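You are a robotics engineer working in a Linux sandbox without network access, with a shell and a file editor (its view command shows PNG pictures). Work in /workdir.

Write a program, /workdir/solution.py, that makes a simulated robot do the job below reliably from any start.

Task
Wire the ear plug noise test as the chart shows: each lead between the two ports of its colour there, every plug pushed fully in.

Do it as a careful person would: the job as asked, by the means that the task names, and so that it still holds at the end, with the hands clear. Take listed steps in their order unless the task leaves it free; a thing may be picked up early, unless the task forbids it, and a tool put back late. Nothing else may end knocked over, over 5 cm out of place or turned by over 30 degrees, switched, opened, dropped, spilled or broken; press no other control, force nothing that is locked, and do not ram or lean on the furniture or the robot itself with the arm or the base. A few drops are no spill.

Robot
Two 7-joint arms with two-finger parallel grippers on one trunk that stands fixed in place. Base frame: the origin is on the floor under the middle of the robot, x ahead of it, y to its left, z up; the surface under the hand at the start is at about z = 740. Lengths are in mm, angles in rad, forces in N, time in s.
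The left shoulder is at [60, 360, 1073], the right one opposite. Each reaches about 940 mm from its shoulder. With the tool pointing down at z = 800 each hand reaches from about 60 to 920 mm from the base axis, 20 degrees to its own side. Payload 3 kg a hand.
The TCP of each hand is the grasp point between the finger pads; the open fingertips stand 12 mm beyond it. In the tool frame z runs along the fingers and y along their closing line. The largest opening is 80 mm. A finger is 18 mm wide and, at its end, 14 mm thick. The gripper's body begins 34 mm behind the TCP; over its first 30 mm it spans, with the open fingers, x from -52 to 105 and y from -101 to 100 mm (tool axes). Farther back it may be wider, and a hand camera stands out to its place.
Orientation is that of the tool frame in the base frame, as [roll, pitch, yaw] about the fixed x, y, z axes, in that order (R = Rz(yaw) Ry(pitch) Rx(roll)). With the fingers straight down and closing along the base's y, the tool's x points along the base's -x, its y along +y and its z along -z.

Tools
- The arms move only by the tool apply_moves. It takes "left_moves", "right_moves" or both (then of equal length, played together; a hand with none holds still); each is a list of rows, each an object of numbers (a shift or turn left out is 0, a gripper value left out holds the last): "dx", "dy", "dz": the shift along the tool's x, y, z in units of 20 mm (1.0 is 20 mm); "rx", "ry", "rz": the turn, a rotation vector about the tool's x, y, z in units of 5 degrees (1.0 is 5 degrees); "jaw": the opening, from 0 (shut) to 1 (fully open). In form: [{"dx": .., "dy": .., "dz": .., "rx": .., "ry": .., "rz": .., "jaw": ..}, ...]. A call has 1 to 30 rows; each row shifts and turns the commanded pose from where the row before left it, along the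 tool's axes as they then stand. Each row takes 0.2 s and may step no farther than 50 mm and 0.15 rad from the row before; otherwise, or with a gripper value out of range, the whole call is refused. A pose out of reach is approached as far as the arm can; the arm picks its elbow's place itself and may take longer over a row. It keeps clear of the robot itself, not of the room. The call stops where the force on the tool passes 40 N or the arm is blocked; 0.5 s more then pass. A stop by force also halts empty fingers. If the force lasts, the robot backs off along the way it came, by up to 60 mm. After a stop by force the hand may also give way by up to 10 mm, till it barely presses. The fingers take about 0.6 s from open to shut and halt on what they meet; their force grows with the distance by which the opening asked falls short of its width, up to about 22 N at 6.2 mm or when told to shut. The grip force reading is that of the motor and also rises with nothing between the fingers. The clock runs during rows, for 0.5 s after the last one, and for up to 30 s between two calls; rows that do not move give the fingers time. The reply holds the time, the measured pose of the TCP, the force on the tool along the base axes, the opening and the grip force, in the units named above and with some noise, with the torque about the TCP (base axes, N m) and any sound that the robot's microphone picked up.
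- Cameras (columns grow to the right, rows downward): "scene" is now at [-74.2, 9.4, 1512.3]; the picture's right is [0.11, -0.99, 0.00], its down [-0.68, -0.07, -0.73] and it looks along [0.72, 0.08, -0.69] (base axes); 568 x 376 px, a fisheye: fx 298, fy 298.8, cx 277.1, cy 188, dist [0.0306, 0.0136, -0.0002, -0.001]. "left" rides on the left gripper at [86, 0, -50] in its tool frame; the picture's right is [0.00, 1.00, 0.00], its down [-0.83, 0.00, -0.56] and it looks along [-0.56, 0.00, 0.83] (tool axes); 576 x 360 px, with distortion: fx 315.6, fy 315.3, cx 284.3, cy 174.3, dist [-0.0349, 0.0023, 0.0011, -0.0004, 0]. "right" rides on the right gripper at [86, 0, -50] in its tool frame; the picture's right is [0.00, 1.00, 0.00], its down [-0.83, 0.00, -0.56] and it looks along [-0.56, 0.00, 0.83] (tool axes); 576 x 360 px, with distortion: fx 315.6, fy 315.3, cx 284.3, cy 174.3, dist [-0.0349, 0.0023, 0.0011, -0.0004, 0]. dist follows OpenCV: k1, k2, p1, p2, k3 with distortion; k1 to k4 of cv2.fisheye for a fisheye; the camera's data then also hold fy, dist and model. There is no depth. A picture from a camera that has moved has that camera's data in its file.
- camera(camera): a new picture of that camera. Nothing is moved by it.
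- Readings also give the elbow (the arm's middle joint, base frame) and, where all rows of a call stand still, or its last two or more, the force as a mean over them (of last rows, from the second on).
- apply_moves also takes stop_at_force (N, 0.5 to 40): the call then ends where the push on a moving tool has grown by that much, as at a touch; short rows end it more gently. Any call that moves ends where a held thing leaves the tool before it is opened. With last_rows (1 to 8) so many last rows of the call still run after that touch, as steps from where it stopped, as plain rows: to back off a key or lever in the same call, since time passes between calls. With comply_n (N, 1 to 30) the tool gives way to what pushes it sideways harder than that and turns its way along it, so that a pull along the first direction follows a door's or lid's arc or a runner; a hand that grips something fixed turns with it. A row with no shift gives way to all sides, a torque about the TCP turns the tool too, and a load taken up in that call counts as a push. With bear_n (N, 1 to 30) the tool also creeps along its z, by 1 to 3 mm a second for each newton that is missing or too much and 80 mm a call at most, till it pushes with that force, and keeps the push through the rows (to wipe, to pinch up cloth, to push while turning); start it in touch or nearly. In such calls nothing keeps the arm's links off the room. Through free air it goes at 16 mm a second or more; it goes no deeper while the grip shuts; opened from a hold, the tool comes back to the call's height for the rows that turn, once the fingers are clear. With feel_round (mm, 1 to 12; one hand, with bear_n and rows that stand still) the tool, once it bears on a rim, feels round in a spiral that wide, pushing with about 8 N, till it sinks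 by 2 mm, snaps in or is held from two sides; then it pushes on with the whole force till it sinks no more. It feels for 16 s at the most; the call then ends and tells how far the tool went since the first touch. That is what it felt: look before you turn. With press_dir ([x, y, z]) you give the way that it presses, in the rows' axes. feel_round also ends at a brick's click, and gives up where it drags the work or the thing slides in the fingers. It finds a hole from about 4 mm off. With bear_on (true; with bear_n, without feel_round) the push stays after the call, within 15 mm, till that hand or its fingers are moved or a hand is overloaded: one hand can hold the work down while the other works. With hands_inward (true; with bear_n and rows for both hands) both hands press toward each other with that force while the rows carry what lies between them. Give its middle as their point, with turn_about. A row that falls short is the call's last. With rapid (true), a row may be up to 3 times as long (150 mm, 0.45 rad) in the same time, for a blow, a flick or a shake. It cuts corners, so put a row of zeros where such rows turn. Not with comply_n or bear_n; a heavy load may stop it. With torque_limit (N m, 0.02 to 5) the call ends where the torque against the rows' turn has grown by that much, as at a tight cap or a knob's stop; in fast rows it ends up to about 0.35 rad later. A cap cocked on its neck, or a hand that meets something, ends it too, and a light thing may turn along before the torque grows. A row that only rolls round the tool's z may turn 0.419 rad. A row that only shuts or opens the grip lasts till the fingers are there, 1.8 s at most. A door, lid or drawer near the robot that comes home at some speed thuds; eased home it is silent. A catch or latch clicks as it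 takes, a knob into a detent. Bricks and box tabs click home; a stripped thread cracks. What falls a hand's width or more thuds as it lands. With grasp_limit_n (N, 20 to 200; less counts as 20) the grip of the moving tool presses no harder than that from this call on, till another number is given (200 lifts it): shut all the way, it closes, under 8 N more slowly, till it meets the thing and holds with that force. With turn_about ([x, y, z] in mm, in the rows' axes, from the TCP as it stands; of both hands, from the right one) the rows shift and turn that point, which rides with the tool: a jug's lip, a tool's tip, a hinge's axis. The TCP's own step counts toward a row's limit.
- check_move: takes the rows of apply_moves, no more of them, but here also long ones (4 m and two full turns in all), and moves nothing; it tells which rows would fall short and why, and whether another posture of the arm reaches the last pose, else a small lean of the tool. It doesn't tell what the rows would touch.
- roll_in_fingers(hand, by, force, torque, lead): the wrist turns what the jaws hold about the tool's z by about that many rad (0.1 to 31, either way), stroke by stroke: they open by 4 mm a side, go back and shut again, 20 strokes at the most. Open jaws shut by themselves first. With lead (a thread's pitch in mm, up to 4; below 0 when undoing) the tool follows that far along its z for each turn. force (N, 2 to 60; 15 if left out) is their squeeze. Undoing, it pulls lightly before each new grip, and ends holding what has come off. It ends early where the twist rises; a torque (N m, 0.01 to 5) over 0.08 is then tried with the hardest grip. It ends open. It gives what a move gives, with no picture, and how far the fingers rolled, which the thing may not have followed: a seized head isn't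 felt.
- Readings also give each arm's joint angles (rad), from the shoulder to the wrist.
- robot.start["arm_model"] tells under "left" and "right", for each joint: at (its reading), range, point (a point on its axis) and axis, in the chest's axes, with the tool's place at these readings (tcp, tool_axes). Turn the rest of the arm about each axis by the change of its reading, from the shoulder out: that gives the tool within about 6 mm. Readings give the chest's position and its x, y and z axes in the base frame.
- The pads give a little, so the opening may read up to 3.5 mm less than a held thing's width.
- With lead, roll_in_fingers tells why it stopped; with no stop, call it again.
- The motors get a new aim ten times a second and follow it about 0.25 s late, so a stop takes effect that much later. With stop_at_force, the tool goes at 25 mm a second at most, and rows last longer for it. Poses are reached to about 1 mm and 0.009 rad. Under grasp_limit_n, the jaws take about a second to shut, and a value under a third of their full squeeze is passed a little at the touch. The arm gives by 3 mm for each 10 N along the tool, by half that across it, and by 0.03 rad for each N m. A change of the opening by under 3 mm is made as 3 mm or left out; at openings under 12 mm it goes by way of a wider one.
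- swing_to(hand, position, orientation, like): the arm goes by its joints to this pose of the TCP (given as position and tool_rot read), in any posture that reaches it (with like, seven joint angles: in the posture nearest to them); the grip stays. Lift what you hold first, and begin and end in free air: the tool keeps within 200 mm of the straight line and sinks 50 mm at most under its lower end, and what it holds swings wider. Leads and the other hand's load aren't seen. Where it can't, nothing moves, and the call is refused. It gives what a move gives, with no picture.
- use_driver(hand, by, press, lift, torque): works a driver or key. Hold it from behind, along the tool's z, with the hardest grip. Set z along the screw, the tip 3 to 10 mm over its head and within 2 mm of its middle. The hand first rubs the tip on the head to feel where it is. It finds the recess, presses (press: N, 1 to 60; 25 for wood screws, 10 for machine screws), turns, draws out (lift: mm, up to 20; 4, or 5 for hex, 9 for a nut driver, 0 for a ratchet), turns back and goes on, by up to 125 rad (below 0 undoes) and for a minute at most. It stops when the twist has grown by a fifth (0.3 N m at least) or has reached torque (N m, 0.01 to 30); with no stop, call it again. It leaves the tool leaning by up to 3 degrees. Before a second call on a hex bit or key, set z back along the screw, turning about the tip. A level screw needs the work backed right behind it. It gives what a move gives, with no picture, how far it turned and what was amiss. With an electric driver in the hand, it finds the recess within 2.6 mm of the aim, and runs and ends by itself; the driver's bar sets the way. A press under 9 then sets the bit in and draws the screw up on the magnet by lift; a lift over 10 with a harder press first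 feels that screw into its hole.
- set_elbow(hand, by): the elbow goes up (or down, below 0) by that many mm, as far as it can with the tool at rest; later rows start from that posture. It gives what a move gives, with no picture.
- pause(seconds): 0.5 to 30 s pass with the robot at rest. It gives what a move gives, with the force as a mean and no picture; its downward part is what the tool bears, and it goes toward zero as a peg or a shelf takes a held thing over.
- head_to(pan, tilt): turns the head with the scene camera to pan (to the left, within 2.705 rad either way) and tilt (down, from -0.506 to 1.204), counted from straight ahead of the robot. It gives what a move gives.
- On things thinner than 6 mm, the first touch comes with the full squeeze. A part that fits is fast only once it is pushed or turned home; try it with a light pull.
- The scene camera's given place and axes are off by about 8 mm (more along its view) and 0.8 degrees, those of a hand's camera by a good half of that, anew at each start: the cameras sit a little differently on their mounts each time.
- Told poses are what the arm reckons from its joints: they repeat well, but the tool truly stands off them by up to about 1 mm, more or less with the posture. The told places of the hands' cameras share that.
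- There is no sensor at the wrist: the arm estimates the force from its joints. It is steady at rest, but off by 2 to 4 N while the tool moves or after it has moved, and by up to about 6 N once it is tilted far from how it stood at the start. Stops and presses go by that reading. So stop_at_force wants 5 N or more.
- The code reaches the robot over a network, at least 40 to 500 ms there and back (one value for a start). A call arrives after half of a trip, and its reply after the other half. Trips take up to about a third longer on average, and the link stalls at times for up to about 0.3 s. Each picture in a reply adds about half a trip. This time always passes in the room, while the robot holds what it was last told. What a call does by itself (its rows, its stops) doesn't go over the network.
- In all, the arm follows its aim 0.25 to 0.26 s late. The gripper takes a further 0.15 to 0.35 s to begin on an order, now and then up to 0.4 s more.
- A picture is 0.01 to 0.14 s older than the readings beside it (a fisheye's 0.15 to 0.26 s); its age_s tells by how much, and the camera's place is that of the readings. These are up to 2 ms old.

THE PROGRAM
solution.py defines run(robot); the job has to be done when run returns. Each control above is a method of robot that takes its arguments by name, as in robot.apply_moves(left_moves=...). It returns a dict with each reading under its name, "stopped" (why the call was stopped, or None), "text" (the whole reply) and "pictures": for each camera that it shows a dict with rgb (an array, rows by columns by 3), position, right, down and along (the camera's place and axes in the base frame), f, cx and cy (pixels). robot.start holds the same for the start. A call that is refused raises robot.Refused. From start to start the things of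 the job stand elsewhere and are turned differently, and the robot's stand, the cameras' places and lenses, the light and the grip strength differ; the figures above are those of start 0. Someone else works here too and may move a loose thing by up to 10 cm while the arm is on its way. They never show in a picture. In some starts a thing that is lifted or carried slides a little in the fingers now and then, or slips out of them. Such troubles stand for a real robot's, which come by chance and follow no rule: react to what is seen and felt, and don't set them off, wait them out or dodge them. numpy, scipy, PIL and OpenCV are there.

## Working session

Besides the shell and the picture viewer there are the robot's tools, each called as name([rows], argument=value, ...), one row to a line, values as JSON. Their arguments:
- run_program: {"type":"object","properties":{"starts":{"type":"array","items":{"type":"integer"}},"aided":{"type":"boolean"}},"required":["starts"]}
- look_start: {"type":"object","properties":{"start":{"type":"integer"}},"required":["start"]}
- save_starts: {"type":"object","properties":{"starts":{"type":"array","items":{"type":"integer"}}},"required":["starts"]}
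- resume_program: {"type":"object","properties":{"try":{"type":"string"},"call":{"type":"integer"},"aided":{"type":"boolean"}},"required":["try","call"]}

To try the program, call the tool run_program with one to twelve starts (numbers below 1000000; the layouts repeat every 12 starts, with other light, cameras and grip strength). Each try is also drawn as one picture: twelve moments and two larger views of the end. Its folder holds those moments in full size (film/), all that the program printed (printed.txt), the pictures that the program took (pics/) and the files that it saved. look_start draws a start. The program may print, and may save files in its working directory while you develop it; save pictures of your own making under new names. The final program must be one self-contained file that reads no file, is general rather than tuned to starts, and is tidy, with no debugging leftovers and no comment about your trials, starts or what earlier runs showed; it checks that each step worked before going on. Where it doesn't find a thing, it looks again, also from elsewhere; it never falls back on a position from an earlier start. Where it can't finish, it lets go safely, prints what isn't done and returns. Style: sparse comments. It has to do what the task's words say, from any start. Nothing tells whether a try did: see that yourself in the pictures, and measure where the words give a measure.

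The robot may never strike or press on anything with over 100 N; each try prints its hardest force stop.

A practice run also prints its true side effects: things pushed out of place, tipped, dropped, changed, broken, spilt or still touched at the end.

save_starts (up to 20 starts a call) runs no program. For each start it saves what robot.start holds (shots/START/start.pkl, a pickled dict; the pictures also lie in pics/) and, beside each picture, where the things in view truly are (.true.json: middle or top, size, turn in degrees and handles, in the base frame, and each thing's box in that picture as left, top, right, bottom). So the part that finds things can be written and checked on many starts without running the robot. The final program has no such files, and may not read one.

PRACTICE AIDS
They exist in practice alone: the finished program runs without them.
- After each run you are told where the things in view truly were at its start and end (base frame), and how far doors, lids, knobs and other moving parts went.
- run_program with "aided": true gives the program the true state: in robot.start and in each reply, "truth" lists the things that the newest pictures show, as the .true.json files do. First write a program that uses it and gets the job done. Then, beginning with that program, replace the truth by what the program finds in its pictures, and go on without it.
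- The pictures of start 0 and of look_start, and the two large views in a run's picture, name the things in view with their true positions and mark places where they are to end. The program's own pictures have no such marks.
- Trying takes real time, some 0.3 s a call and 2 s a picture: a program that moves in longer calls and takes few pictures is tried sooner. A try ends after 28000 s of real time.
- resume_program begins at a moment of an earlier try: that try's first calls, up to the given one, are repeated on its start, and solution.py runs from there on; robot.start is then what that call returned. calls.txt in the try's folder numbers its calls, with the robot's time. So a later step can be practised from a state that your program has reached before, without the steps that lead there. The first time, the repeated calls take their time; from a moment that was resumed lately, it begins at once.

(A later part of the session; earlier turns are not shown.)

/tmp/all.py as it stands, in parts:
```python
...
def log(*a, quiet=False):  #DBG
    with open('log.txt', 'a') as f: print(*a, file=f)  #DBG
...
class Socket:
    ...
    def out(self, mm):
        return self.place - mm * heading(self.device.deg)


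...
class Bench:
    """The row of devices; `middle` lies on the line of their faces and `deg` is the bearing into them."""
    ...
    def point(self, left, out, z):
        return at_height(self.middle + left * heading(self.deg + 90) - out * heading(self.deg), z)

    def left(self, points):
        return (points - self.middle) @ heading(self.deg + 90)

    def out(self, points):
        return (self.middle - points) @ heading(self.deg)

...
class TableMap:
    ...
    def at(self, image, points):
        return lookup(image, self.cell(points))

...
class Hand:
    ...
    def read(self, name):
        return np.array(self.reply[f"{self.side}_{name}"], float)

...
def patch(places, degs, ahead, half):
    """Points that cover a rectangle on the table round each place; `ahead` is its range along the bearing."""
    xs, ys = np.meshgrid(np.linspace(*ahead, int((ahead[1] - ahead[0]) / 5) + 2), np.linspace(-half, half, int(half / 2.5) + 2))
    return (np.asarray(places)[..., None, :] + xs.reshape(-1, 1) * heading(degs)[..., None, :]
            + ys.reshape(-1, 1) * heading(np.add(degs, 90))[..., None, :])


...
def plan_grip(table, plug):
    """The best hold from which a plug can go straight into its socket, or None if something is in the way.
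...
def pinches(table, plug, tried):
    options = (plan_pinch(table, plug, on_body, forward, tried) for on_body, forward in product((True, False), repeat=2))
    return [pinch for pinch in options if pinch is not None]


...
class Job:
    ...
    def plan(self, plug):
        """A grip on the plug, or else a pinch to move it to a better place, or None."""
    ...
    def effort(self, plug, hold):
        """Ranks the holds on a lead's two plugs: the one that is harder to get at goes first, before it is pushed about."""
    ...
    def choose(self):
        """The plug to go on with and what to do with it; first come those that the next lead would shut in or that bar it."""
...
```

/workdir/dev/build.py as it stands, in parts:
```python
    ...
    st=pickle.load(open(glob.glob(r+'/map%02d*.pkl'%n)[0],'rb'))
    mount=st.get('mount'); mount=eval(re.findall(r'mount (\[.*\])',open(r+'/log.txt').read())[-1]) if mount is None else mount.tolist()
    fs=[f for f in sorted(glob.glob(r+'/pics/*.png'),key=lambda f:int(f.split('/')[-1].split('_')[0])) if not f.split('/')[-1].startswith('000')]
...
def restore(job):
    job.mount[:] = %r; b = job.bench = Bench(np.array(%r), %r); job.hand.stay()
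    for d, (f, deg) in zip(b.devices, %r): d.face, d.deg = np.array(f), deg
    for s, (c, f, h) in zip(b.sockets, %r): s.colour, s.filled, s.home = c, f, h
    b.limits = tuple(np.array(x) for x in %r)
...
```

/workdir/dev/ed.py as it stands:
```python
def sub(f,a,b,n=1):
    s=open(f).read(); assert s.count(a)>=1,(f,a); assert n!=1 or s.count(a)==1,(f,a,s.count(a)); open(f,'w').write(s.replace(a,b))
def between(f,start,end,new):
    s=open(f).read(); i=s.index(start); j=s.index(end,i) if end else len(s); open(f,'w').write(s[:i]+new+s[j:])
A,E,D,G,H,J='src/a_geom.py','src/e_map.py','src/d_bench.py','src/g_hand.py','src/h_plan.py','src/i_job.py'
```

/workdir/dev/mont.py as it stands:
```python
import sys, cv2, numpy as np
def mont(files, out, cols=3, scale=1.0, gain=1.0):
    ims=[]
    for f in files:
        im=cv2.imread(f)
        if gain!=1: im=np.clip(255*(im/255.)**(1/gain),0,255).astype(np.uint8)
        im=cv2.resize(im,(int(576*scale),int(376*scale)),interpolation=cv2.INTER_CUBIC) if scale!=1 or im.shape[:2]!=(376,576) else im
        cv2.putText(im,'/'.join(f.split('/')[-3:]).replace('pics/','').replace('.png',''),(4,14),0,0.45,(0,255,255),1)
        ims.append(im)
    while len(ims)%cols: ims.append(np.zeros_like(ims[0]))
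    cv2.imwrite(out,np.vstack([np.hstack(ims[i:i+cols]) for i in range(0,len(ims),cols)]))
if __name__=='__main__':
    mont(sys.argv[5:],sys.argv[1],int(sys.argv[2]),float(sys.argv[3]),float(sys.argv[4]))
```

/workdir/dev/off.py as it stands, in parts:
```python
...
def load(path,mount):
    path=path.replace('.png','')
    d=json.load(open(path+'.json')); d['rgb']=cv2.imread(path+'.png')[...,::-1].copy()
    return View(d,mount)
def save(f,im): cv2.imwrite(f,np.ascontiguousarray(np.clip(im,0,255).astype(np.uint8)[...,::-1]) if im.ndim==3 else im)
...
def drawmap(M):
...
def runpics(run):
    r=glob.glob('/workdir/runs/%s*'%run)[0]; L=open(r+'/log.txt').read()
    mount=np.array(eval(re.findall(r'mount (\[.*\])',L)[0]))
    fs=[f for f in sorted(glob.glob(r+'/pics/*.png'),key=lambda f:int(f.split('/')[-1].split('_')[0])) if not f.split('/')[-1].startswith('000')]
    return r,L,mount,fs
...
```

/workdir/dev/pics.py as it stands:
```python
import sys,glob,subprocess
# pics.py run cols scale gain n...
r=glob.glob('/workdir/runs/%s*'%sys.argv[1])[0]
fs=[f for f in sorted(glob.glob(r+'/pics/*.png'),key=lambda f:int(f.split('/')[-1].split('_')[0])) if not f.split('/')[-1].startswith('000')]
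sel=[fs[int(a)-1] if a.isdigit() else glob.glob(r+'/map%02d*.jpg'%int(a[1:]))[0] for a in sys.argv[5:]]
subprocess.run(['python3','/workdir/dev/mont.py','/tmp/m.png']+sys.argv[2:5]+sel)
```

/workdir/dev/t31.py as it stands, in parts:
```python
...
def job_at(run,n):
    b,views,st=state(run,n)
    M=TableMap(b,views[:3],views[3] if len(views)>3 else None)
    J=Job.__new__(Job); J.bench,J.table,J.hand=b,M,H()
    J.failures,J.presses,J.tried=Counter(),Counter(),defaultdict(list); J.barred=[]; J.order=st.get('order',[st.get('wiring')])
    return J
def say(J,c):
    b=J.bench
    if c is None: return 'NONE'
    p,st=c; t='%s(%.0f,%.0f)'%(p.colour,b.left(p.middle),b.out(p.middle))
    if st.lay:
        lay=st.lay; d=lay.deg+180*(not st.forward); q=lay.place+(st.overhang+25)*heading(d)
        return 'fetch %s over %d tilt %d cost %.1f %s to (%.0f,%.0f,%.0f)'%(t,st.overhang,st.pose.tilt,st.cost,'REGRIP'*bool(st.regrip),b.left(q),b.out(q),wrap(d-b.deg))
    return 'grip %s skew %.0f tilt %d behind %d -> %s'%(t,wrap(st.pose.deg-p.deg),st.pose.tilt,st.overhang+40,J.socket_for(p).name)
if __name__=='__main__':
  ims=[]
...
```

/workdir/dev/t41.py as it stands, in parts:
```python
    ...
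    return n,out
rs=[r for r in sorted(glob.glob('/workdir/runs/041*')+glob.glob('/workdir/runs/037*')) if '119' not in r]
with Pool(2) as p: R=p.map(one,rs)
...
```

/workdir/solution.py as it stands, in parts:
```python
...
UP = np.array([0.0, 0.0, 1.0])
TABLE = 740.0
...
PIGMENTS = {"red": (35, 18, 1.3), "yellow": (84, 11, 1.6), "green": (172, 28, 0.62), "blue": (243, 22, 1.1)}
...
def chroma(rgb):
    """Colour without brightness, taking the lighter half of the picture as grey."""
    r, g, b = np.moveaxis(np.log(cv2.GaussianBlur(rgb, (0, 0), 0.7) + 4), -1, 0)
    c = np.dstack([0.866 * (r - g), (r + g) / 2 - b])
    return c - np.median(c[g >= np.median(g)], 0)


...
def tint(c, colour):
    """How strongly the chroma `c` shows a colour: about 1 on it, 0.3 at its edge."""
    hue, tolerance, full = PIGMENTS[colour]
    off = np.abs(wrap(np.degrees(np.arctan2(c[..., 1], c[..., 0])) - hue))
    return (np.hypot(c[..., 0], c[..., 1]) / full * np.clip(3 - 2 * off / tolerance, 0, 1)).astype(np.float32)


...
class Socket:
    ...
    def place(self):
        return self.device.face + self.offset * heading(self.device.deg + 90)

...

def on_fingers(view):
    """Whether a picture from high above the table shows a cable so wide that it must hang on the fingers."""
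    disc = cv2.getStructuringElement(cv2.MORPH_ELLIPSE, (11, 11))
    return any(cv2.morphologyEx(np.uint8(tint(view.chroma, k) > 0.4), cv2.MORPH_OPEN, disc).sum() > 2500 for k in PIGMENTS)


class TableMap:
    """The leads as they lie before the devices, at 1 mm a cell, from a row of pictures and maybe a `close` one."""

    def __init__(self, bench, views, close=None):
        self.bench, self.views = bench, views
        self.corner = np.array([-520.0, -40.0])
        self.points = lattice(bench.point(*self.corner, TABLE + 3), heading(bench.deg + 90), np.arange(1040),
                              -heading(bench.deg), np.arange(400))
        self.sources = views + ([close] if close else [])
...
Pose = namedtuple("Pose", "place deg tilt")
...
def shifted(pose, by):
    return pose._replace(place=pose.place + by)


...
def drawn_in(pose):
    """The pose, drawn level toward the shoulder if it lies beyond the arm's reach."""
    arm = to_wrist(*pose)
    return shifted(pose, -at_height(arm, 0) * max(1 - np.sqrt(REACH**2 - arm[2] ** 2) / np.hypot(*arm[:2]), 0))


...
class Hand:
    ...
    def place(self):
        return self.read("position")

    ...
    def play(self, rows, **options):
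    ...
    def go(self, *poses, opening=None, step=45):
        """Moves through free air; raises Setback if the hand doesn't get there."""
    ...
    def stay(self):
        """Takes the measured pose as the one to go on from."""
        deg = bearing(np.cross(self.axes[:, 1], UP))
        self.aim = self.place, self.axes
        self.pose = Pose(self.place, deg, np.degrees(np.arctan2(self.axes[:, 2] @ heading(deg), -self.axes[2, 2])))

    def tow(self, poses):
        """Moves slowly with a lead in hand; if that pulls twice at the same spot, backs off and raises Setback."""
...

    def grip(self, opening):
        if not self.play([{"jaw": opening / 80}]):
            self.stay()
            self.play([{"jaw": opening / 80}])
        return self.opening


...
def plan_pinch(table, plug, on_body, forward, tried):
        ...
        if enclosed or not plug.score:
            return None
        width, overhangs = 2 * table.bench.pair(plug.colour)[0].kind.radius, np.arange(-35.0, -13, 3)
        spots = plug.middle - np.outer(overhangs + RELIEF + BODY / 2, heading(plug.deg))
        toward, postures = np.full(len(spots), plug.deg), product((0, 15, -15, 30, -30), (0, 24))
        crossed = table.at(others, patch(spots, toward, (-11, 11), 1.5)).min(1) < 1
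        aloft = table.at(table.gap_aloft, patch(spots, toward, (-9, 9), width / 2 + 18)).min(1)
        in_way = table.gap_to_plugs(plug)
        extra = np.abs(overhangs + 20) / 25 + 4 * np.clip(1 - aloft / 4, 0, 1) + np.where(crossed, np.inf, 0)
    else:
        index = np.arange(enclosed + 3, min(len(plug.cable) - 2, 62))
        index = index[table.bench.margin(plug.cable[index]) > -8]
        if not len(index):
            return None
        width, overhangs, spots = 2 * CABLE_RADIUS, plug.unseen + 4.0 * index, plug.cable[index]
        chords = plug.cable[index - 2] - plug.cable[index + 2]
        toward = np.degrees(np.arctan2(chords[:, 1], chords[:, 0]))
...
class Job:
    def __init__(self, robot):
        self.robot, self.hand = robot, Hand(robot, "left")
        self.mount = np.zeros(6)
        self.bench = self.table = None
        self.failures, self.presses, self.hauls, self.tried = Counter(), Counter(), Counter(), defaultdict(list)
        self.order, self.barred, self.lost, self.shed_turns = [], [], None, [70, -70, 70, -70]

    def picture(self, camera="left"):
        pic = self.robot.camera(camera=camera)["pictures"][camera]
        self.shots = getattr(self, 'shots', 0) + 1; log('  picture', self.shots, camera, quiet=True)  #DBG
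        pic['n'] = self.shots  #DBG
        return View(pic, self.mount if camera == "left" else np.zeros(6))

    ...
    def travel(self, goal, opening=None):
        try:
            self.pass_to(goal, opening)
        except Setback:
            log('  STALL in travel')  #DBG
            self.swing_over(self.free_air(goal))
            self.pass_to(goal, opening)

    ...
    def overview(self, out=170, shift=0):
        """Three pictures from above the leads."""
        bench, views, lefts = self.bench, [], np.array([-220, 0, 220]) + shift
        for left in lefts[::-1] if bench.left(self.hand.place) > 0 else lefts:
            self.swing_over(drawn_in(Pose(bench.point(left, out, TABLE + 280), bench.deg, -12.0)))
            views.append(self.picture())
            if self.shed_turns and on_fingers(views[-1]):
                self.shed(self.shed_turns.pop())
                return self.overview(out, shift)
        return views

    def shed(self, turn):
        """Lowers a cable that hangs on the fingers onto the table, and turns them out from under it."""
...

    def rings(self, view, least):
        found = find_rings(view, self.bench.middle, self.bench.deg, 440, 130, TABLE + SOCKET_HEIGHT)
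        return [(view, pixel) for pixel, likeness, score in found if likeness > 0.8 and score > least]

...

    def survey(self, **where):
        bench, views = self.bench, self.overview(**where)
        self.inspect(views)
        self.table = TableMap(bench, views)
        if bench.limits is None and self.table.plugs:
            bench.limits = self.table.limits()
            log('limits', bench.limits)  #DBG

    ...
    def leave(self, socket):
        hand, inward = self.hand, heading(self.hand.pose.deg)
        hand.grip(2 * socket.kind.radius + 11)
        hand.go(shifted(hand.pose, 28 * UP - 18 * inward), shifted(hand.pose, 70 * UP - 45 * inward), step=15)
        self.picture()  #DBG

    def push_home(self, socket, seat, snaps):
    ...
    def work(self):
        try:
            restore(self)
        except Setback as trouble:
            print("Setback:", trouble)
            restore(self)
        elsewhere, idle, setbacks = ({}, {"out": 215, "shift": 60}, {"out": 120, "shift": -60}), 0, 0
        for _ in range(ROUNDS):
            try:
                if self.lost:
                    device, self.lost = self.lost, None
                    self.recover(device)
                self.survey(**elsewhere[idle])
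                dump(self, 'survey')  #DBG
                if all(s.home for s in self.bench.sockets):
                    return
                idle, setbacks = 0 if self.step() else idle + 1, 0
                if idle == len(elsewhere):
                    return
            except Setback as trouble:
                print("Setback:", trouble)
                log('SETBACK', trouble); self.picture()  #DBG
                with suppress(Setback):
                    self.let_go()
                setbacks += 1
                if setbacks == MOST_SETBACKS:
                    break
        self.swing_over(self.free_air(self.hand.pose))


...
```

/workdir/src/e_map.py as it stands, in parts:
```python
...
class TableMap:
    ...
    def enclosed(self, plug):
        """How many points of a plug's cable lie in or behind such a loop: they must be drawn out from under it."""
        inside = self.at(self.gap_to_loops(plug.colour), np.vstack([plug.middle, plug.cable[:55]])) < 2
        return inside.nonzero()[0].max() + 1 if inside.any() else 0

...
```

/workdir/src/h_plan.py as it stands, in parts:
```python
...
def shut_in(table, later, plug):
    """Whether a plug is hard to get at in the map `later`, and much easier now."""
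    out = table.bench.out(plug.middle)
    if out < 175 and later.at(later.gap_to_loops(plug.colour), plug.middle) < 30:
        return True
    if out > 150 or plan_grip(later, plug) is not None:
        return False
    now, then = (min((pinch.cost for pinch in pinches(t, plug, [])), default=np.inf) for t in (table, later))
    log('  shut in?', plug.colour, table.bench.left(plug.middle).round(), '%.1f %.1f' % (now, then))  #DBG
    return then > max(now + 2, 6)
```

View /tmp/m.png

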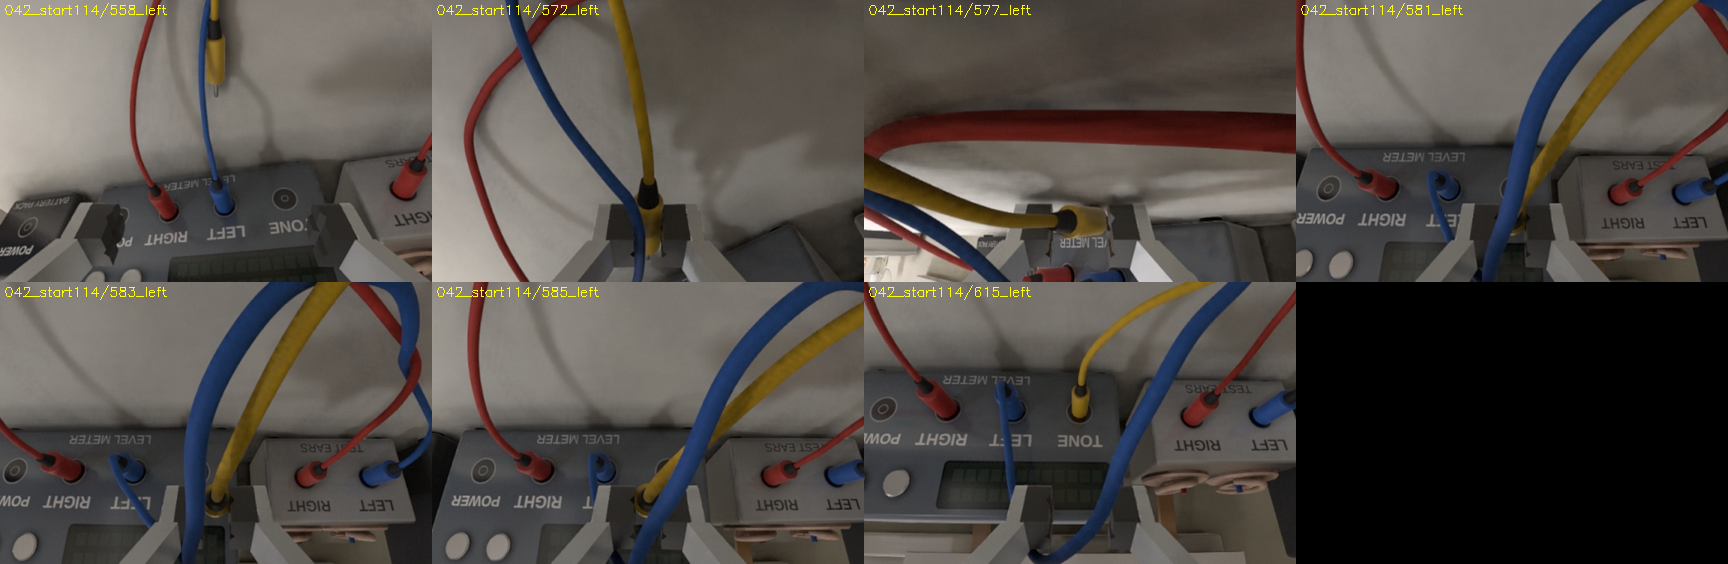

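```bash
cd /workdir; cat > dev/t42.py <<'E'
__name__='x'
exec(open('/workdir/dev/t31.py').read())
def state2(run,n):
    r=glob.glob('/workdir/runs/%s*'%run)[0]
    fs=[f for f in sorted(glob.glob(r+'/pics/*.png'),key=lambda f:int(f.split('/')[-1].split('_')[0])) if not f.split('/')[-1].startswith('000')]
    st=pickle.load(open(glob.glob(r+'/map%02d*.pkl'%n)[0],'rb'))
    off=int(sys.argv[3]) if len(sys.argv)>3 else 0
    b=Bench(st['middle'],st['deg']); b.limits=st['limits']
    for d,(f,deg) in zip(b.devices,st['devices']): d.face,d.deg=f,deg
    for s,(c,f,h) in zip(b.sockets,st['sockets']): s.colour,s.filled,s.home=c,f,h
    return b,[load(fs[i-1+off],st['mount']) for i in st['views']],st
state=state2
run=sys.argv[1]; n=int(sys.argv[2])
J=job_at(run,n); b,M=J.bench,J.table
for p in M.plugs:
    print('  ',p.colour,b.left(p.middle).round(),b.out(p.middle).round(),round(p.deg),'%.2f'%p.score,len(p.cable),'encl',M.enclosed(p),'grip',plan_grip(M,p) is not None,[(round(h.overhang),h.forward,round(float(h.cost),1)) for h in pinches(M,p,[])])
    h=J.plan(p); print('   ->',say(J,(p,h) if h else None), h and J.effort(p,h))
print(say(J,J.choose()))
save('/tmp/m.png',cv2.resize(drawmap(M)[:340,200:1000],None,fx=1.6,fy=1.6))
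E
python3 dev/t42.py 042_start114 1 1 | cut -c1-220;  python3 dev/t42.py 042_start114 2 1 | cut -c1-220; sed -n 86,96p src/e_map.py | head -3; grep -n "aloft" src/e_map.py | head; sed -n '/aloft = np.zeros/,/self.plugs = /p' src/e_map.py
```

```text
   yellow 369.0 187.0 41 0.68 35 encl 0 grip True [(-20, True, 0.2), (16, True, 0.8), (40, False, 1.7)]
   yellow 369.0 187.0 41 0.68 35 encl 0 grip True [(-20, True, 0.2), (16, True, 0.8), (40, False, 1.7)]
   -> grip yellow(369,187) skew 0 tilt 31 behind 27 -> speaker INPUT 12.750517208646123
   yellow -41.0 117.0 -59 0.67 3 encl 0 grip False [(-20, True, 5.0)]
   -> fetch yellow(-41,117) over -20 tilt 0 cost 4.3 REGRIP to (-13,103,-41) 0.27424236204765085
fetch yellow(-41,117) over -20 tilt 0 cost 4.3 REGRIP to (-13,103,-41)
        chromas = np.array([view.sample(view.chroma, self.points) for view in self.sources])
        shown = np.array([view.shows(self.points) for view in self.sources])
        distances = np.array([np.where(seen & ~self.hidden(view), np.linalg.norm(self.points - view.eye, axis=2), np.inf)
94:        aloft = np.zeros(self.seen.shape, bool)
101:            aloft |= raised > 0.3
104:        self.gap_aloft, self.gap_busy = self.gap_to(aloft), self.gap_to(np.zeros_like(aloft))
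214:            table.gap_aloft = np.minimum(table.gap_aloft, self.gap_to(band & (self.bench.out(self.points) < 135)))
        aloft = np.zeros(self.seen.shape, bool)
        for colour in {s.colour for s in bench.sockets if s.filled}:
            layers = tint(chromas[:len(views)], colour) * shown[:len(views)]
            flat = np.where(shown[:len(views)].sum(0) > 1, cv2.dilate(self.match(layers, (0, 3, 6)), np.ones((3, 3))), 1)
            flat = np.minimum(self.tints[colour], flat)
            raised = self.match(layers * (self.gap_to(flat > 0.3) > 4), range(9, 42, 3)) * (bench.out(self.points) > 30)
            self.tints[colour] = np.maximum(flat, raised)
            aloft |= raised > 0.3
        self.plugs = [p for colour in PIGMENTS for p in self.find_plugs(colour)]Traceback (most recent call last):
  File "/workdir/dev/t42.py", line 17, in <module>
    h=J.plan(p); print('   ->',say(J,(p,h) if h else None), h and J.effort(p,h))
  File "/tmp/all.py", line 1415, in plan
    table, tried, earlier = self.table, self.tried[plug.colour], self.order[:self.order.index(plug.colour)]
                                                                             ~~~~~~~~~~~~~~~~^^^^^^^^^^^^^
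ValueError: 'yellow' is not in list
```

View /tmp/m.png

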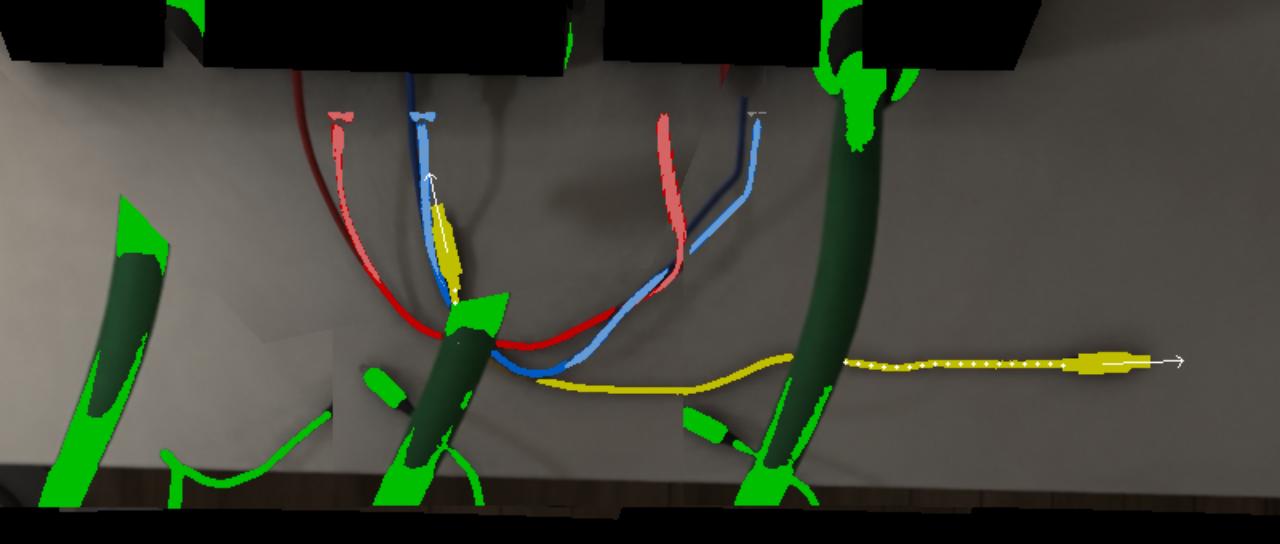

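```bash
cd /workdir; cat > dev/t43.py <<'E'
__name__='x'
exec(open('/workdir/dev/t31.py').read())
from multiprocessing import Pool
jobs=[]
for r in sorted(glob.glob('/workdir/runs/041*')+glob.glob('/workdir/runs/037*')+glob.glob('/workdir/runs/031*')):
    m=None
    for l in open(r+'/log.txt'):
        if l.startswith('MAP'): m=int(l.split()[1][3:5])
        if l.startswith('  pinch'):
            w=l.split(); over=int(w[w.index('over')+1]); cost=float(w[-1])
            if over<0 and cost>1.5: jobs.append((r.split('/')[-1],m,float(w[1]),float(w[2]),float(w[4]),over,cost))
def one(j):
    run,m,le,ou,deg,over,cost=j
    b,views,st=state(run,m)
    if not any(s.filled for s in b.sockets): return None
    J=job_at(run,m); M=J.table; p=b.point(le,ou,743)
    a=M.at(M.gap_aloft,patch(p,deg,(-9,9),24)).min(); a2=M.at(M.gap_aloft,patch(p,deg,(-9,9),11)).min()
    if a>=4: return None
    plug=min(M.plugs,key=lambda q:np.linalg.norm(q.middle-p))
    return j,'%.1f %.1f'%(a,a2),plug.colour,[(round(h.overhang),round(float(h.cost),1)) for h in pinches(M,plug,[])]
print(len(jobs))
import multiprocessing as mp
sys.modules['x']=sys.modules['__main__']
with Pool(2) as p:
    for r in p.map(one,jobs):
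        if r: print(r)
E
time python3 dev/t43.py | cut -c1-220
```

```text
45
(('031_start101', 8, -215.0, 133.0, 174.0, -14, 4.1), '1.0 0.6', 'blue', [(-14, 4.3), (-29, 1.3)])
(('031_start88', 14, 161.0, 159.0, 49.0, -29, 2.5), '3.1 3.2', 'green', [(-32, 1.5), (-32, 1.5), (16, 0.8), (16, 0.8)])
(('037_start108', 19, 73.0, 97.0, -6.0, -26, 8.5), '0.0 0.0', 'blue', [(-26, 6.2), (112, 4.1), (120, 4.4)])
(('037_start109', 18, -37.0, 85.0, -48.0, -20, 4.9), '0.0 0.0', 'yellow', [(-20, 5.6), (100, 5.0), (120, 6.4)])
(('037_start114', 30, -41.0, 121.0, -58.0, -20, 4.3), '0.0 0.0', 'yellow', [(-20, 5.0)])
(('037_start114', 35, -44.0, 118.0, -64.0, -20, 5.3), '0.0 0.0', 'yellow', [(-20, 5.0), (-20, 6.1), (100, 3.5), (104, 3.7)])
real	0m32.711s
user	0m59.152s
sys	0m2.736s
```

```bash
cd /workdir; tail -8 runs/042_start114/calls.txt; head -3 runs/042_start114/calls.txt; tail -9 runs/042_start114/log.txt | cut -c1-150; cat > /tmp/e3.py <<'E'
exec(open('/workdir/dev/ed.py').read())
between(E,'def on_fingers','class TableMap:','''def on_fingers(view):
    """Whether the hand's camera shows a cable so close by, where the fingers are, that it must hang on them."""
    disc, band = cv2.getStructuringElement(cv2.MORPH_ELLIPSE, (15, 15)), view.chroma[-90:]
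    return any(cv2.morphologyEx(np.uint8(tint(band, k) > 0.4), cv2.MORPH_OPEN, disc).sum() > 1400 for k in PIGMENTS)


''')
sub(J,'''        self.order, self.barred, self.lost, self.shed_turns = [], [], None, [70, -70, 70, -70]
''','''        self.order, self.barred, self.lost = [], [], None
''')
between(J,'''            if self.shed_turns and''','''    def rings(self''','''        return views

''')
sub(J,'''    def survey(self, **where):
''','''    def come_clear(self):
        """Opens the fingers wide a little way above the table, and shakes off any cable that hangs on them."""
        hand, bench = self.hand, self.bench
        if hand.place[2] < TABLE + 200:
            low = Pose(bench.point(bench.left(hand.place), max(bench.out(hand.place), 110), TABLE + 120), hand.pose.deg, 0.0)
            self.travel(drawn_in(low), 80)
            for turn in (0, 50, -50):
                if not on_fingers(self.picture()):
                    break
                log('  SHED', turn)  #DBG
                hand.tow([hand.pose._replace(deg=bench.deg + turn)])
                hand.waggle()

    def survey(self, **where):
''')
sub(G,'''    def grip(self, opening):''','''    def waggle(self):
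        """Rolls the fingers far over to either side and back."""
        level = self.pose
        if not self.play([{"rx": 1.7 * side} for side in (1, -1, -1, 1) for _ in range(7)], stop_at_force=12):
            self.stay()
        self.go(level)

    def grip(self, opening):''')
sub(H,'''4 * np.clip(1 - aloft / 4, 0, 1)''','''7 * np.clip(1 - aloft / 4, 0, 1)''')
E
python3 /tmp/e3.py; python3 dev/build.py resume 042_start114 2 | tail -1; cat >> solution.py <<'E'
def run(robot):
    job = Job(robot); restore(job); hand, bench = job.hand, job.bench
    def pic(t): log(t, on_fingers(job.picture()), hand.place, hand.read('joint angles'))
    pic('start')
    low = Pose(bench.point(bench.left(hand.place), max(bench.out(hand.place), 110), TABLE + 120), hand.pose.deg, 0.0)
    hand.go(low); pic('low')
    for side in (1, -1, -1, 1):
        hand.play([{"rx": 1.7 * side}] * 7, stop_at_force=12); pic('roll %d' % side)
    hand.stay(); hand.go(low); hand.grip(80); pic('open')
    for side in (1, -1, -1, 1):
        hand.play([{"rx": 1.7 * side}] * 7, stop_at_force=12); pic('roll %d' % side)
E
python3 -c "import ast;ast.parse(open('solution.py').read())"
```

```text
557 1025.8 s apply_moves
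558 1027.8 s apply_moves
559 1029.9 s apply_moves
560 1030.8 s apply_moves
561 1031.0 s camera
562 1032.8 s apply_moves
563 1033.7 s apply_moves
564 1036.0 s swing_to
1 2.6 s apply_moves
2 4.1 s apply_moves
3 5.5 s head_to
   play 1 {'stop_at_force': 30} [706.1 119.5 789.1] F [-2.8  6.   2.5] op 10.8 q [ 0.   0.8  0.4  1.9  0.4 -0.  -1. ]  
  pushed level meter TONE snap slid 3.1 short 0.0 F [-6.2  2.3  2.5]
   play 1 {} [706.2 119.5 789.2] F [0.1 0.3 1. ] op 22.8 q [-0.   0.8  0.4  1.9  0.4 -0.  -1. ]  
   play 7 {} [674.2 149.3 856.8] F [-1.7 -4.  -4.9] op 22.8 q [-0.1  0.6  0.5  2.1  0.5  0.  -1. ]  
   play 1 {} [675.4 150.1 859.5] F [-1.3 -1.8 -2.6] op 22.8 q [-0.1  0.6  0.5  2.1  0.5  0.  -1. ]  
  picture 30 left
   play 5 {} [616.8 212.5 965.7] F [  7.6  -5.9 -12.4] op 22.8 q [-0.1  0.1  0.4  2.3  0.3  0.4 -0.8]  
   play 1 {} [615.  213.6 969.3] F [  8.9  -5.5 -15.8] op 22.8 q [-0.1  0.1  0.3  2.3  0.3  0.5 -0.8]  
   swing [ 0.3 -1.5 -4.1] [-0.7 -0.1 -0. ] q [ 0.7  0.1 -0.5  2.3  0.5  0.5 -1. ] 
1895 lines
```

resume_program(try="042_start114", call=561)

```text
start 114: the program ran to its end; ended at 1056 s after 22 calls; force stops 0; side effects: green lead a on the floor; green lead b on the floor; picture: runs/043_start114/film.png
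truly, at the start (base frame, mm): yellow lead middle [681.0, 269.0, 743.0]; yellow plug middle [832.0, 445.0, 746.0], turned -42.0 degrees; yellow plug middle [533.0, 91.0, 746.0], turned 135.0 degrees; blue lead middle [684.0, 117.0, 743.0]; blue plug middle [850.0, 290.0, 747.0], turned 126.0 degrees; blue plug middle [518.0, -56.0, 748.0], turned -34.0 degrees; red lead middle [658.0, 167.0, 743.0]; red plug middle [834.0, 329.0, 747.0], turned 130.0 degrees; red plug middle [482.0, 4.0, 747.0], turned -37.0 degrees; green lead middle [615.0, 154.0, 747.0]; green plug middle [642.0, 99.0, 746.0], turned -55.0 degrees; green plug middle [467.0, 33.0, 746.0], turned -40.0 degrees; battery pack middle [579.0, -127.0, 784.0], turned -135.0 degrees; level meter middle [709.0, 5.0, 799.0], turned -135.0 degrees
truly, at the end (base frame, mm): yellow lead middle [742.0, 377.0, 745.0]; yellow plug middle [667.0, 173.0, 748.0], turned -107.0 degrees; blue lead middle [680.0, 194.0, 767.0]; blue plug middle [841.0, 206.0, 780.0], turned -135.0 degrees; blue plug middle [691.0, 84.0, 780.0], turned -143.0 degrees; red lead middle [643.0, 201.0, 758.0]; red plug middle [799.0, 163.0, 780.0], turned 44.0 degrees; red plug middle [649.0, 53.0, 780.0], turned 39.0 degrees; level meter middle [706.0, 21.0, 799.0], turned -143.0 degrees; test ear block middle [859.0, 145.0, 787.0], turned -135.0 degrees; wiring chart middle [844.0, -23.0, 934.0], turned -135.0 degrees; tone speaker middle [959.0, 245.0, 816.0], turned -135.0 degrees; battery pack middle [580.0, -127.0, 784.0], turned -135.0 degrees
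```

```bash
cd /workdir; grep -v picture runs/043_start114/log.txt | cut -c1-170 | sed 's/stopped in row.*TOUCH.*/TOUCH/'; python3 dev/pics.py 043_start114 4 0.75 1.2 2 3 4 5 6 7 8 9 10 11 12
```

```text
start False [659.  167.9 871. ] [-0.4  0.7  0.7  1.8  0.1  0.9 -2. ]
   play 4 {} [652.4 174.6 860.1] F [0.7 0.2 4.4] op 22.4 q [-0.1  0.5  0.4  1.9 -0.3  0.7 -1.5]  
low False [652.4 174.6 860.1] [-0.1  0.5  0.4  1.9 -0.3  0.7 -1.5]
   play 7 {'stop_at_force': 12} [655.6 174.4 871.5] F [0.7 1.5 4.7] op 22.4 q [ 0.1  0.8  0.3  1.4 -0.3  1.5 -1.6]  TOUCH
roll 1 True [655.6 174.4 871.5] [ 0.1  0.8  0.3  1.4 -0.3  1.5 -1.6]
   play 7 {'stop_at_force': 12} [655.7 174.5 870.8] F [ 0.5 -1.2  0.1] op 22.4 q [-0.1  0.5  0.3  2.3 -0.4 -0.1 -1.5]  
roll -1 False [655.7 174.5 870.8] [-0.1  0.5  0.3  2.3 -0.4 -0.1 -1.5]
   play 7 {'stop_at_force': 12} [655.9 174.3 871.7] F [-2.5  0.2 -0.2] op 22.4 q [ 1.5  1.  -1.2  2.3  2.9  0.9 -3.6]  
roll -1 False [655.9 174.3 871.7] [ 1.5  1.  -1.2  2.3  2.9  0.9 -3.6]
   play 7 {'stop_at_force': 12} [655.8 174.8 871.3] F [2.4 0.3 1.2] op 22.4 q [ 1.4  1.1 -1.3  1.9  1.3  1.1 -2.5]  
roll 1 False [655.8 174.8 871.3] [ 1.4  1.1 -1.3  1.9  1.3  1.1 -2.5]
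   play 1 {} [653.  174.4 859.9] F [ 0.9 -0.2  2.2] op 22.4 q [ 1.4  1.1 -1.3  1.9  1.2  1.2 -2.4]  
   play 1 {} [652.9 174.4 859.9] F [ 0.9 -0.3  2.4] op 80.0 q [ 1.4  1.1 -1.3  1.9  1.2  1.2 -2.4]  
open False [652.9 174.4 859.9] [ 1.4  1.1 -1.3  1.9  1.2  1.2 -2.4]
   play 7 {'stop_at_force': 12} [653.4 174.8 862. ] F [ 1.2 -0.3  2.2] op 80.0 q [ 1.1  1.2 -1.2  1.5  0.9  1.6 -2.2]  TOUCH
roll 1 False [653.4 174.8 862. ] [ 1.1  1.2 -1.2  1.5  0.9  1.6 -2.2]
   play 7 {'stop_at_force': 12} [653.4 173.8 861.1] F [ 0.9 -0.7  0.6] op 80.0 q [ 1.5  1.  -1.2  2.1  2.   0.7 -3. ]  
roll -1 False [653.4 173.8 861.1] [ 1.5  1.  -1.2  2.1  2.   0.7 -3. ]
   play 7 {'stop_at_force': 12} [654.2 174.3 862.1] F [ 0.1 -0.4 -0.2] op 80.0 q [ 1.5  1.  -1.1  2.3  2.9  0.9 -3.6]  
roll -1 False [654.2 174.3 862.1] [ 1.5  1.  -1.1  2.3  2.9  0.9 -3.6]
   play 7 {'stop_at_force': 12} [653.8 174.  861.5] F [ 0.6 -1.1  1.1] op 80.0 q [ 1.4  1.1 -1.2  1.9  1.3  1.1 -2.5]  
roll 1 False [653.8 174.  861.5] [ 1.4  1.1 -1.2  1.9  1.3  1.1 -2.5]
```

View /tmp/m.png

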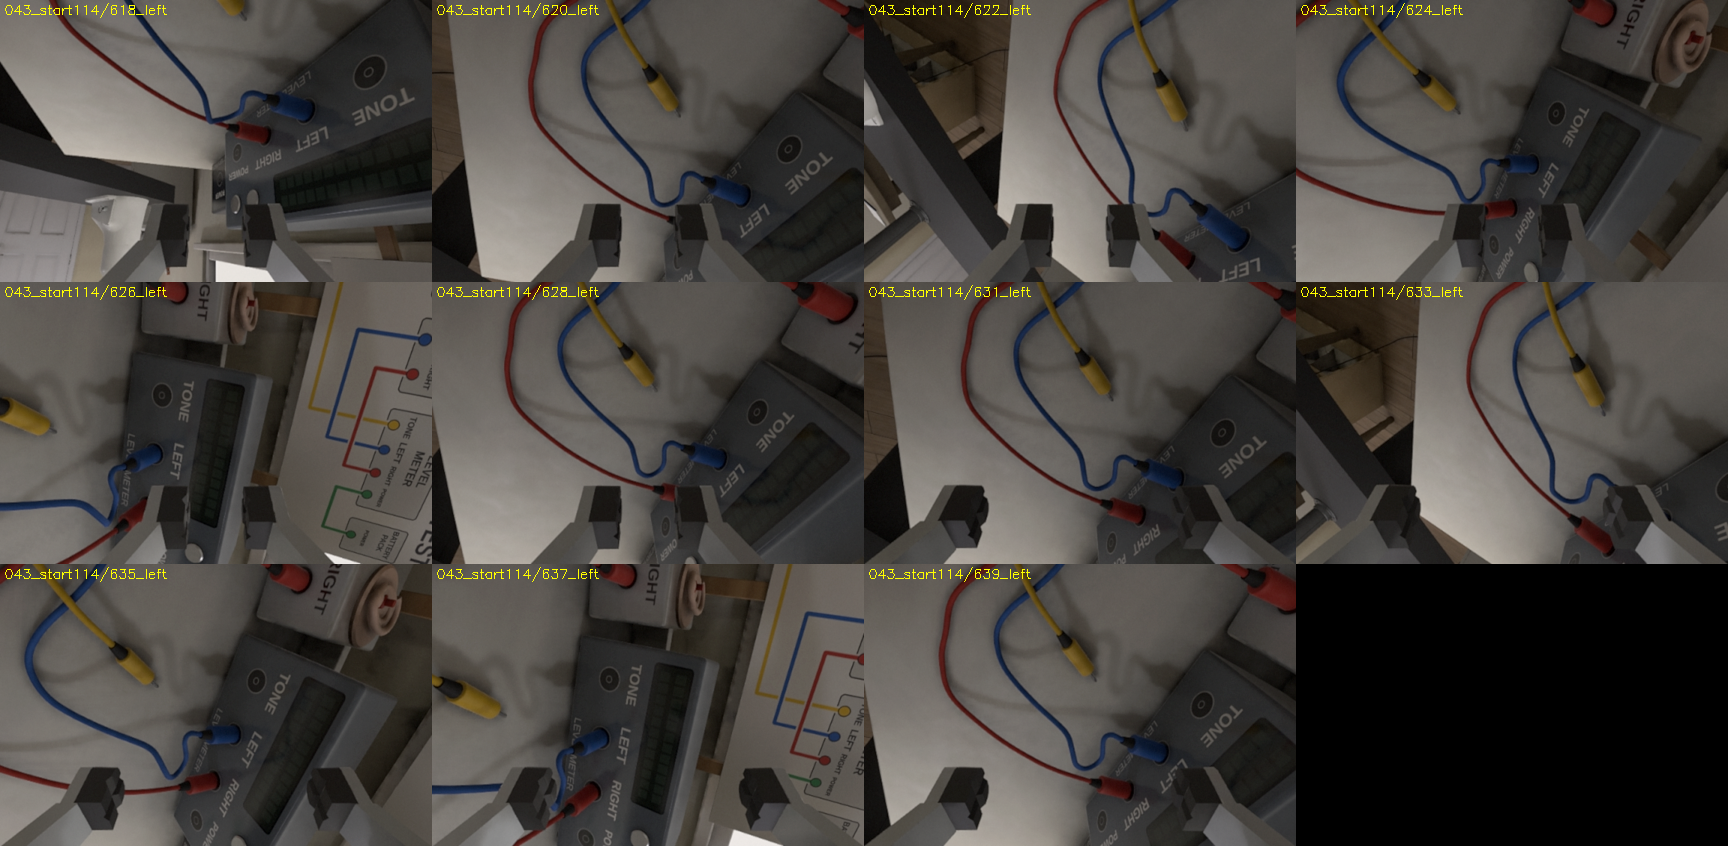

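```bash
cd /workdir; cat > dev/t44.py <<'E'
exec(open('/workdir/dev/off.py').read())
from multiprocessing import Pool
def area(v,rows,d):
    disc=cv2.getStructuringElement(cv2.MORPH_ELLIPSE,(d,d))
    return max(int(cv2.morphologyEx(np.uint8(tint(v.chroma[-rows:],k)>0.4),cv2.MORPH_OPEN,disc).sum()) for k in PIGMENTS)
P=((90,15),(60,13),(40,11),(25,11))
def one(r):
    run=r.split('/')[-1]; out=[]
    r,L,mount,fs=runpics(run)
    for f in sorted(glob.glob(r+'/map*close.pkl')):
        st=pickle.load(open(f,'rb')); v=load(fs[st['views'][3]-1],mount)
        out.append([area(v,*p) for p in P])
    return out
rs=[r for r in sorted(glob.glob('/workdir/runs/041*')+glob.glob('/workdir/runs/037*')) if '119' not in r]
with Pool(2) as p: R=np.array(sum(p.map(one,rs),[]))
print(len(R)); print(np.percentile(R,[50,90,95,99,100],axis=0))
for f in ['042_start114/pics/615_left','042_start114/pics/581_left','042_start114/pics/572_left','037_start114/pics/447_left','037_start114/pics/449_left','037_start114/pics/451_left']:
    print(f,[area(load('/workdir/runs/'+f,np.zeros(6)),*p) for p in P])
E
python3 dev/t44.py
```

```text
286
[[   0.     0.     0.     0. ]
 [ 440.5    0.     0.     0. ]
 [ 754.5  312.2  140.     0. ]
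 [1130.3  647.7  511.9  211. ]
 [1315.  1196.   548.   505. ]]
042_start114/pics/615_left [2454, 1762, 1308, 897]
042_start114/pics/581_left [2286, 1545, 965, 618]
042_start114/pics/572_left [797, 347, 479, 288]
037_start114/pics/447_left [1790, 1596, 1095, 323]
037_start114/pics/449_left [3629, 2680, 0, 0]
037_start114/pics/451_left [3755, 2616, 0, 0]
```

```bash
cd /workdir; cat > /tmp/e4.py <<'E'
exec(open('/workdir/dev/ed.py').read())
between(G,'    def waggle(self):','    def grip(self, opening):','')
between(J,'    def come_clear(self):','    def survey(self, **where):','''    def come_clear(self):
        """Opens the fingers a little way above the table; if a cable hangs on them, lowers it and turns them out from under it."""
        hand, bench = self.hand, self.bench
        left, out = bench.left(hand.place), bench.out(hand.place)
        for turn in (60, -60, 0) * bool(hand.place[2] < TABLE + 200):
            with suppress(Setback):
                hand.go(drawn_in(Pose(bench.point(left, max(out, 130), TABLE + 120), hand.pose.deg, 10.0)), opening=80)
            if not on_fingers(self.picture()):
                return
            log('  SHED', turn)  #DBG
            low = drawn_in(Pose(bench.point(left, max(out, 160), TABLE + 55), hand.pose.deg, 0.0))
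            with suppress(Setback):
                hand.tow([shifted(low, 65 * UP), low, low._replace(deg=bench.deg + turn)])

''')
sub(J,'''            try:
                if self.lost:
''','''            try:
                self.come_clear()
                if self.lost:
''')
sub(J,'''70 * UP - 45 * inward), step=15)
        self.picture()  #DBG
''','''70 * UP - 45 * inward), step=15)
''')
E
python3 /tmp/e4.py; python3 dev/build.py; diff old/solution_041.py solution.py
```

```text
1883 lines
468a469,474
> def on_fingers(view):
>     """Whether the hand's camera shows a cable so close by, where the fingers are, that it must hang on them."""
>     disc, band = cv2.getStructuringElement(cv2.MORPH_ELLIPSE, (15, 15)), view.chroma[-90:]
>     return any(cv2.morphologyEx(np.uint8(tint(band, k) > 0.4), cv2.MORPH_OPEN, disc).sum() > 1400 for k in PIGMENTS)
> 
> 
619a626,630
>     def neighbours(self, colour):
>         """The other leads' plugs that lie close to this one's, the nearest first."""
>         gaps = [min(np.linalg.norm(p.middle - own.middle) for own in self.plugs if own.colour == colour) for p in self.plugs]
>         return [self.plugs[i] for i in np.argsort(gaps) if self.plugs[i].colour != colour and gaps[i] < 70]
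> 
991c1002
<         extra = np.abs(overhangs + 20) / 25 + 4 * np.clip(1 - aloft / 4, 0, 1) + np.where(crossed, np.inf, 0)
---
>         extra = np.abs(overhangs + 20) / 25 + 7 * np.clip(1 - aloft / 4, 0, 1) + np.where(crossed, np.inf, 0)
1150c1161
<         self.order, self.lost = [], None
---
>         self.order, self.barred, self.lost = [], [], None
1314c1325
<         The fingertips push by turns at its outermost free sockets until it stands firm twice in a row."""
---
>         The fingertips push by turns at its outermost free sockets until it stands firm and square."""
1326c1337
<             hand.feel((min(depths[i] + 20, MOST_SLIDE) - back) * inward, 21 + 5 * firm, step=1.1)
---
>             hand.feel((min(depths[i] + 20, MOST_SLIDE) - back) * inward, min(21 + 5 * firm, 28), step=1.1)
1331c1342
<             if firm == 2:
---
>             if firm == 4 or firm > 1 and np.ptp([bench.out(s.place) for s in ends] - depths) < 6:
1343a1355,1368
>     def come_clear(self):
>         """Opens the fingers a little way above the table; if a cable hangs on them, lowers it and turns them out from under it."""
>         hand, bench = self.hand, self.bench
>         left, out = bench.left(hand.place), bench.out(hand.place)
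>         for turn in (60, -60, 0) * bool(hand.place[2] < TABLE + 200):
>             with suppress(Setback):
>                 hand.go(drawn_in(Pose(bench.point(left, max(out, 130), TABLE + 120), hand.pose.deg, 10.0)), opening=80)
>             if not on_fingers(self.picture()):
>                 return
>             log('  SHED', turn)  #DBG
>             low = drawn_in(Pose(bench.point(left, max(out, 160), TABLE + 55), hand.pose.deg, 0.0))
>             with suppress(Setback):
>                 hand.tow([shifted(low, 65 * UP), low, low._replace(deg=bench.deg + turn)])
> 
1392a1418,1419
>         if times_tried(plug.middle, self.barred, 10):
>             return None
1427c1454
<         """The plug to go on with and what to do with it; first come those that the next lead would shut in."""
---
>         """The plug to go on with and what to do with it; first come those that the next lead would shut in or that bar it."""
1443a1471,1474
>             for plug in table.neighbours(colour):
>                 hold = self.plan(plug) if len(self.tried[plug.colour]) < 5 else None
>                 if hold is not None:
>                     return plug, hold
1463a1495
>             self.barred.append(plug.middle)
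1464a1497
>         self.barred.clear()
1654,1655d1686
<             if hand.snaps > snaps or beyond > end - 0.7 or not pushes:
<                 break
1656a1688,1690
>             slides_off = hand.opening < socket.kind.radius or beyond > 4 and off[1] > 3
>             if hand.snaps > snaps or beyond > end - 0.7 or not pushes or slides_off:
>                 break
1659c1693,1694
<             hand.feel(np.clip(min((pushes[-1] - load) / 4, end - beyond), 0.2, 3) * inward + give @ across, 30, step=4)
---
>             if hand.feel(np.clip(min((pushes[-1] - load) / 4, end - beyond), 0.2, 3) * inward + give @ across, 30, step=4):
>                 break
1684d1718
<         self.picture()  #DBG
1778a1813
>             self.barred.clear()
1807a1843
>                 self.come_clear()
```

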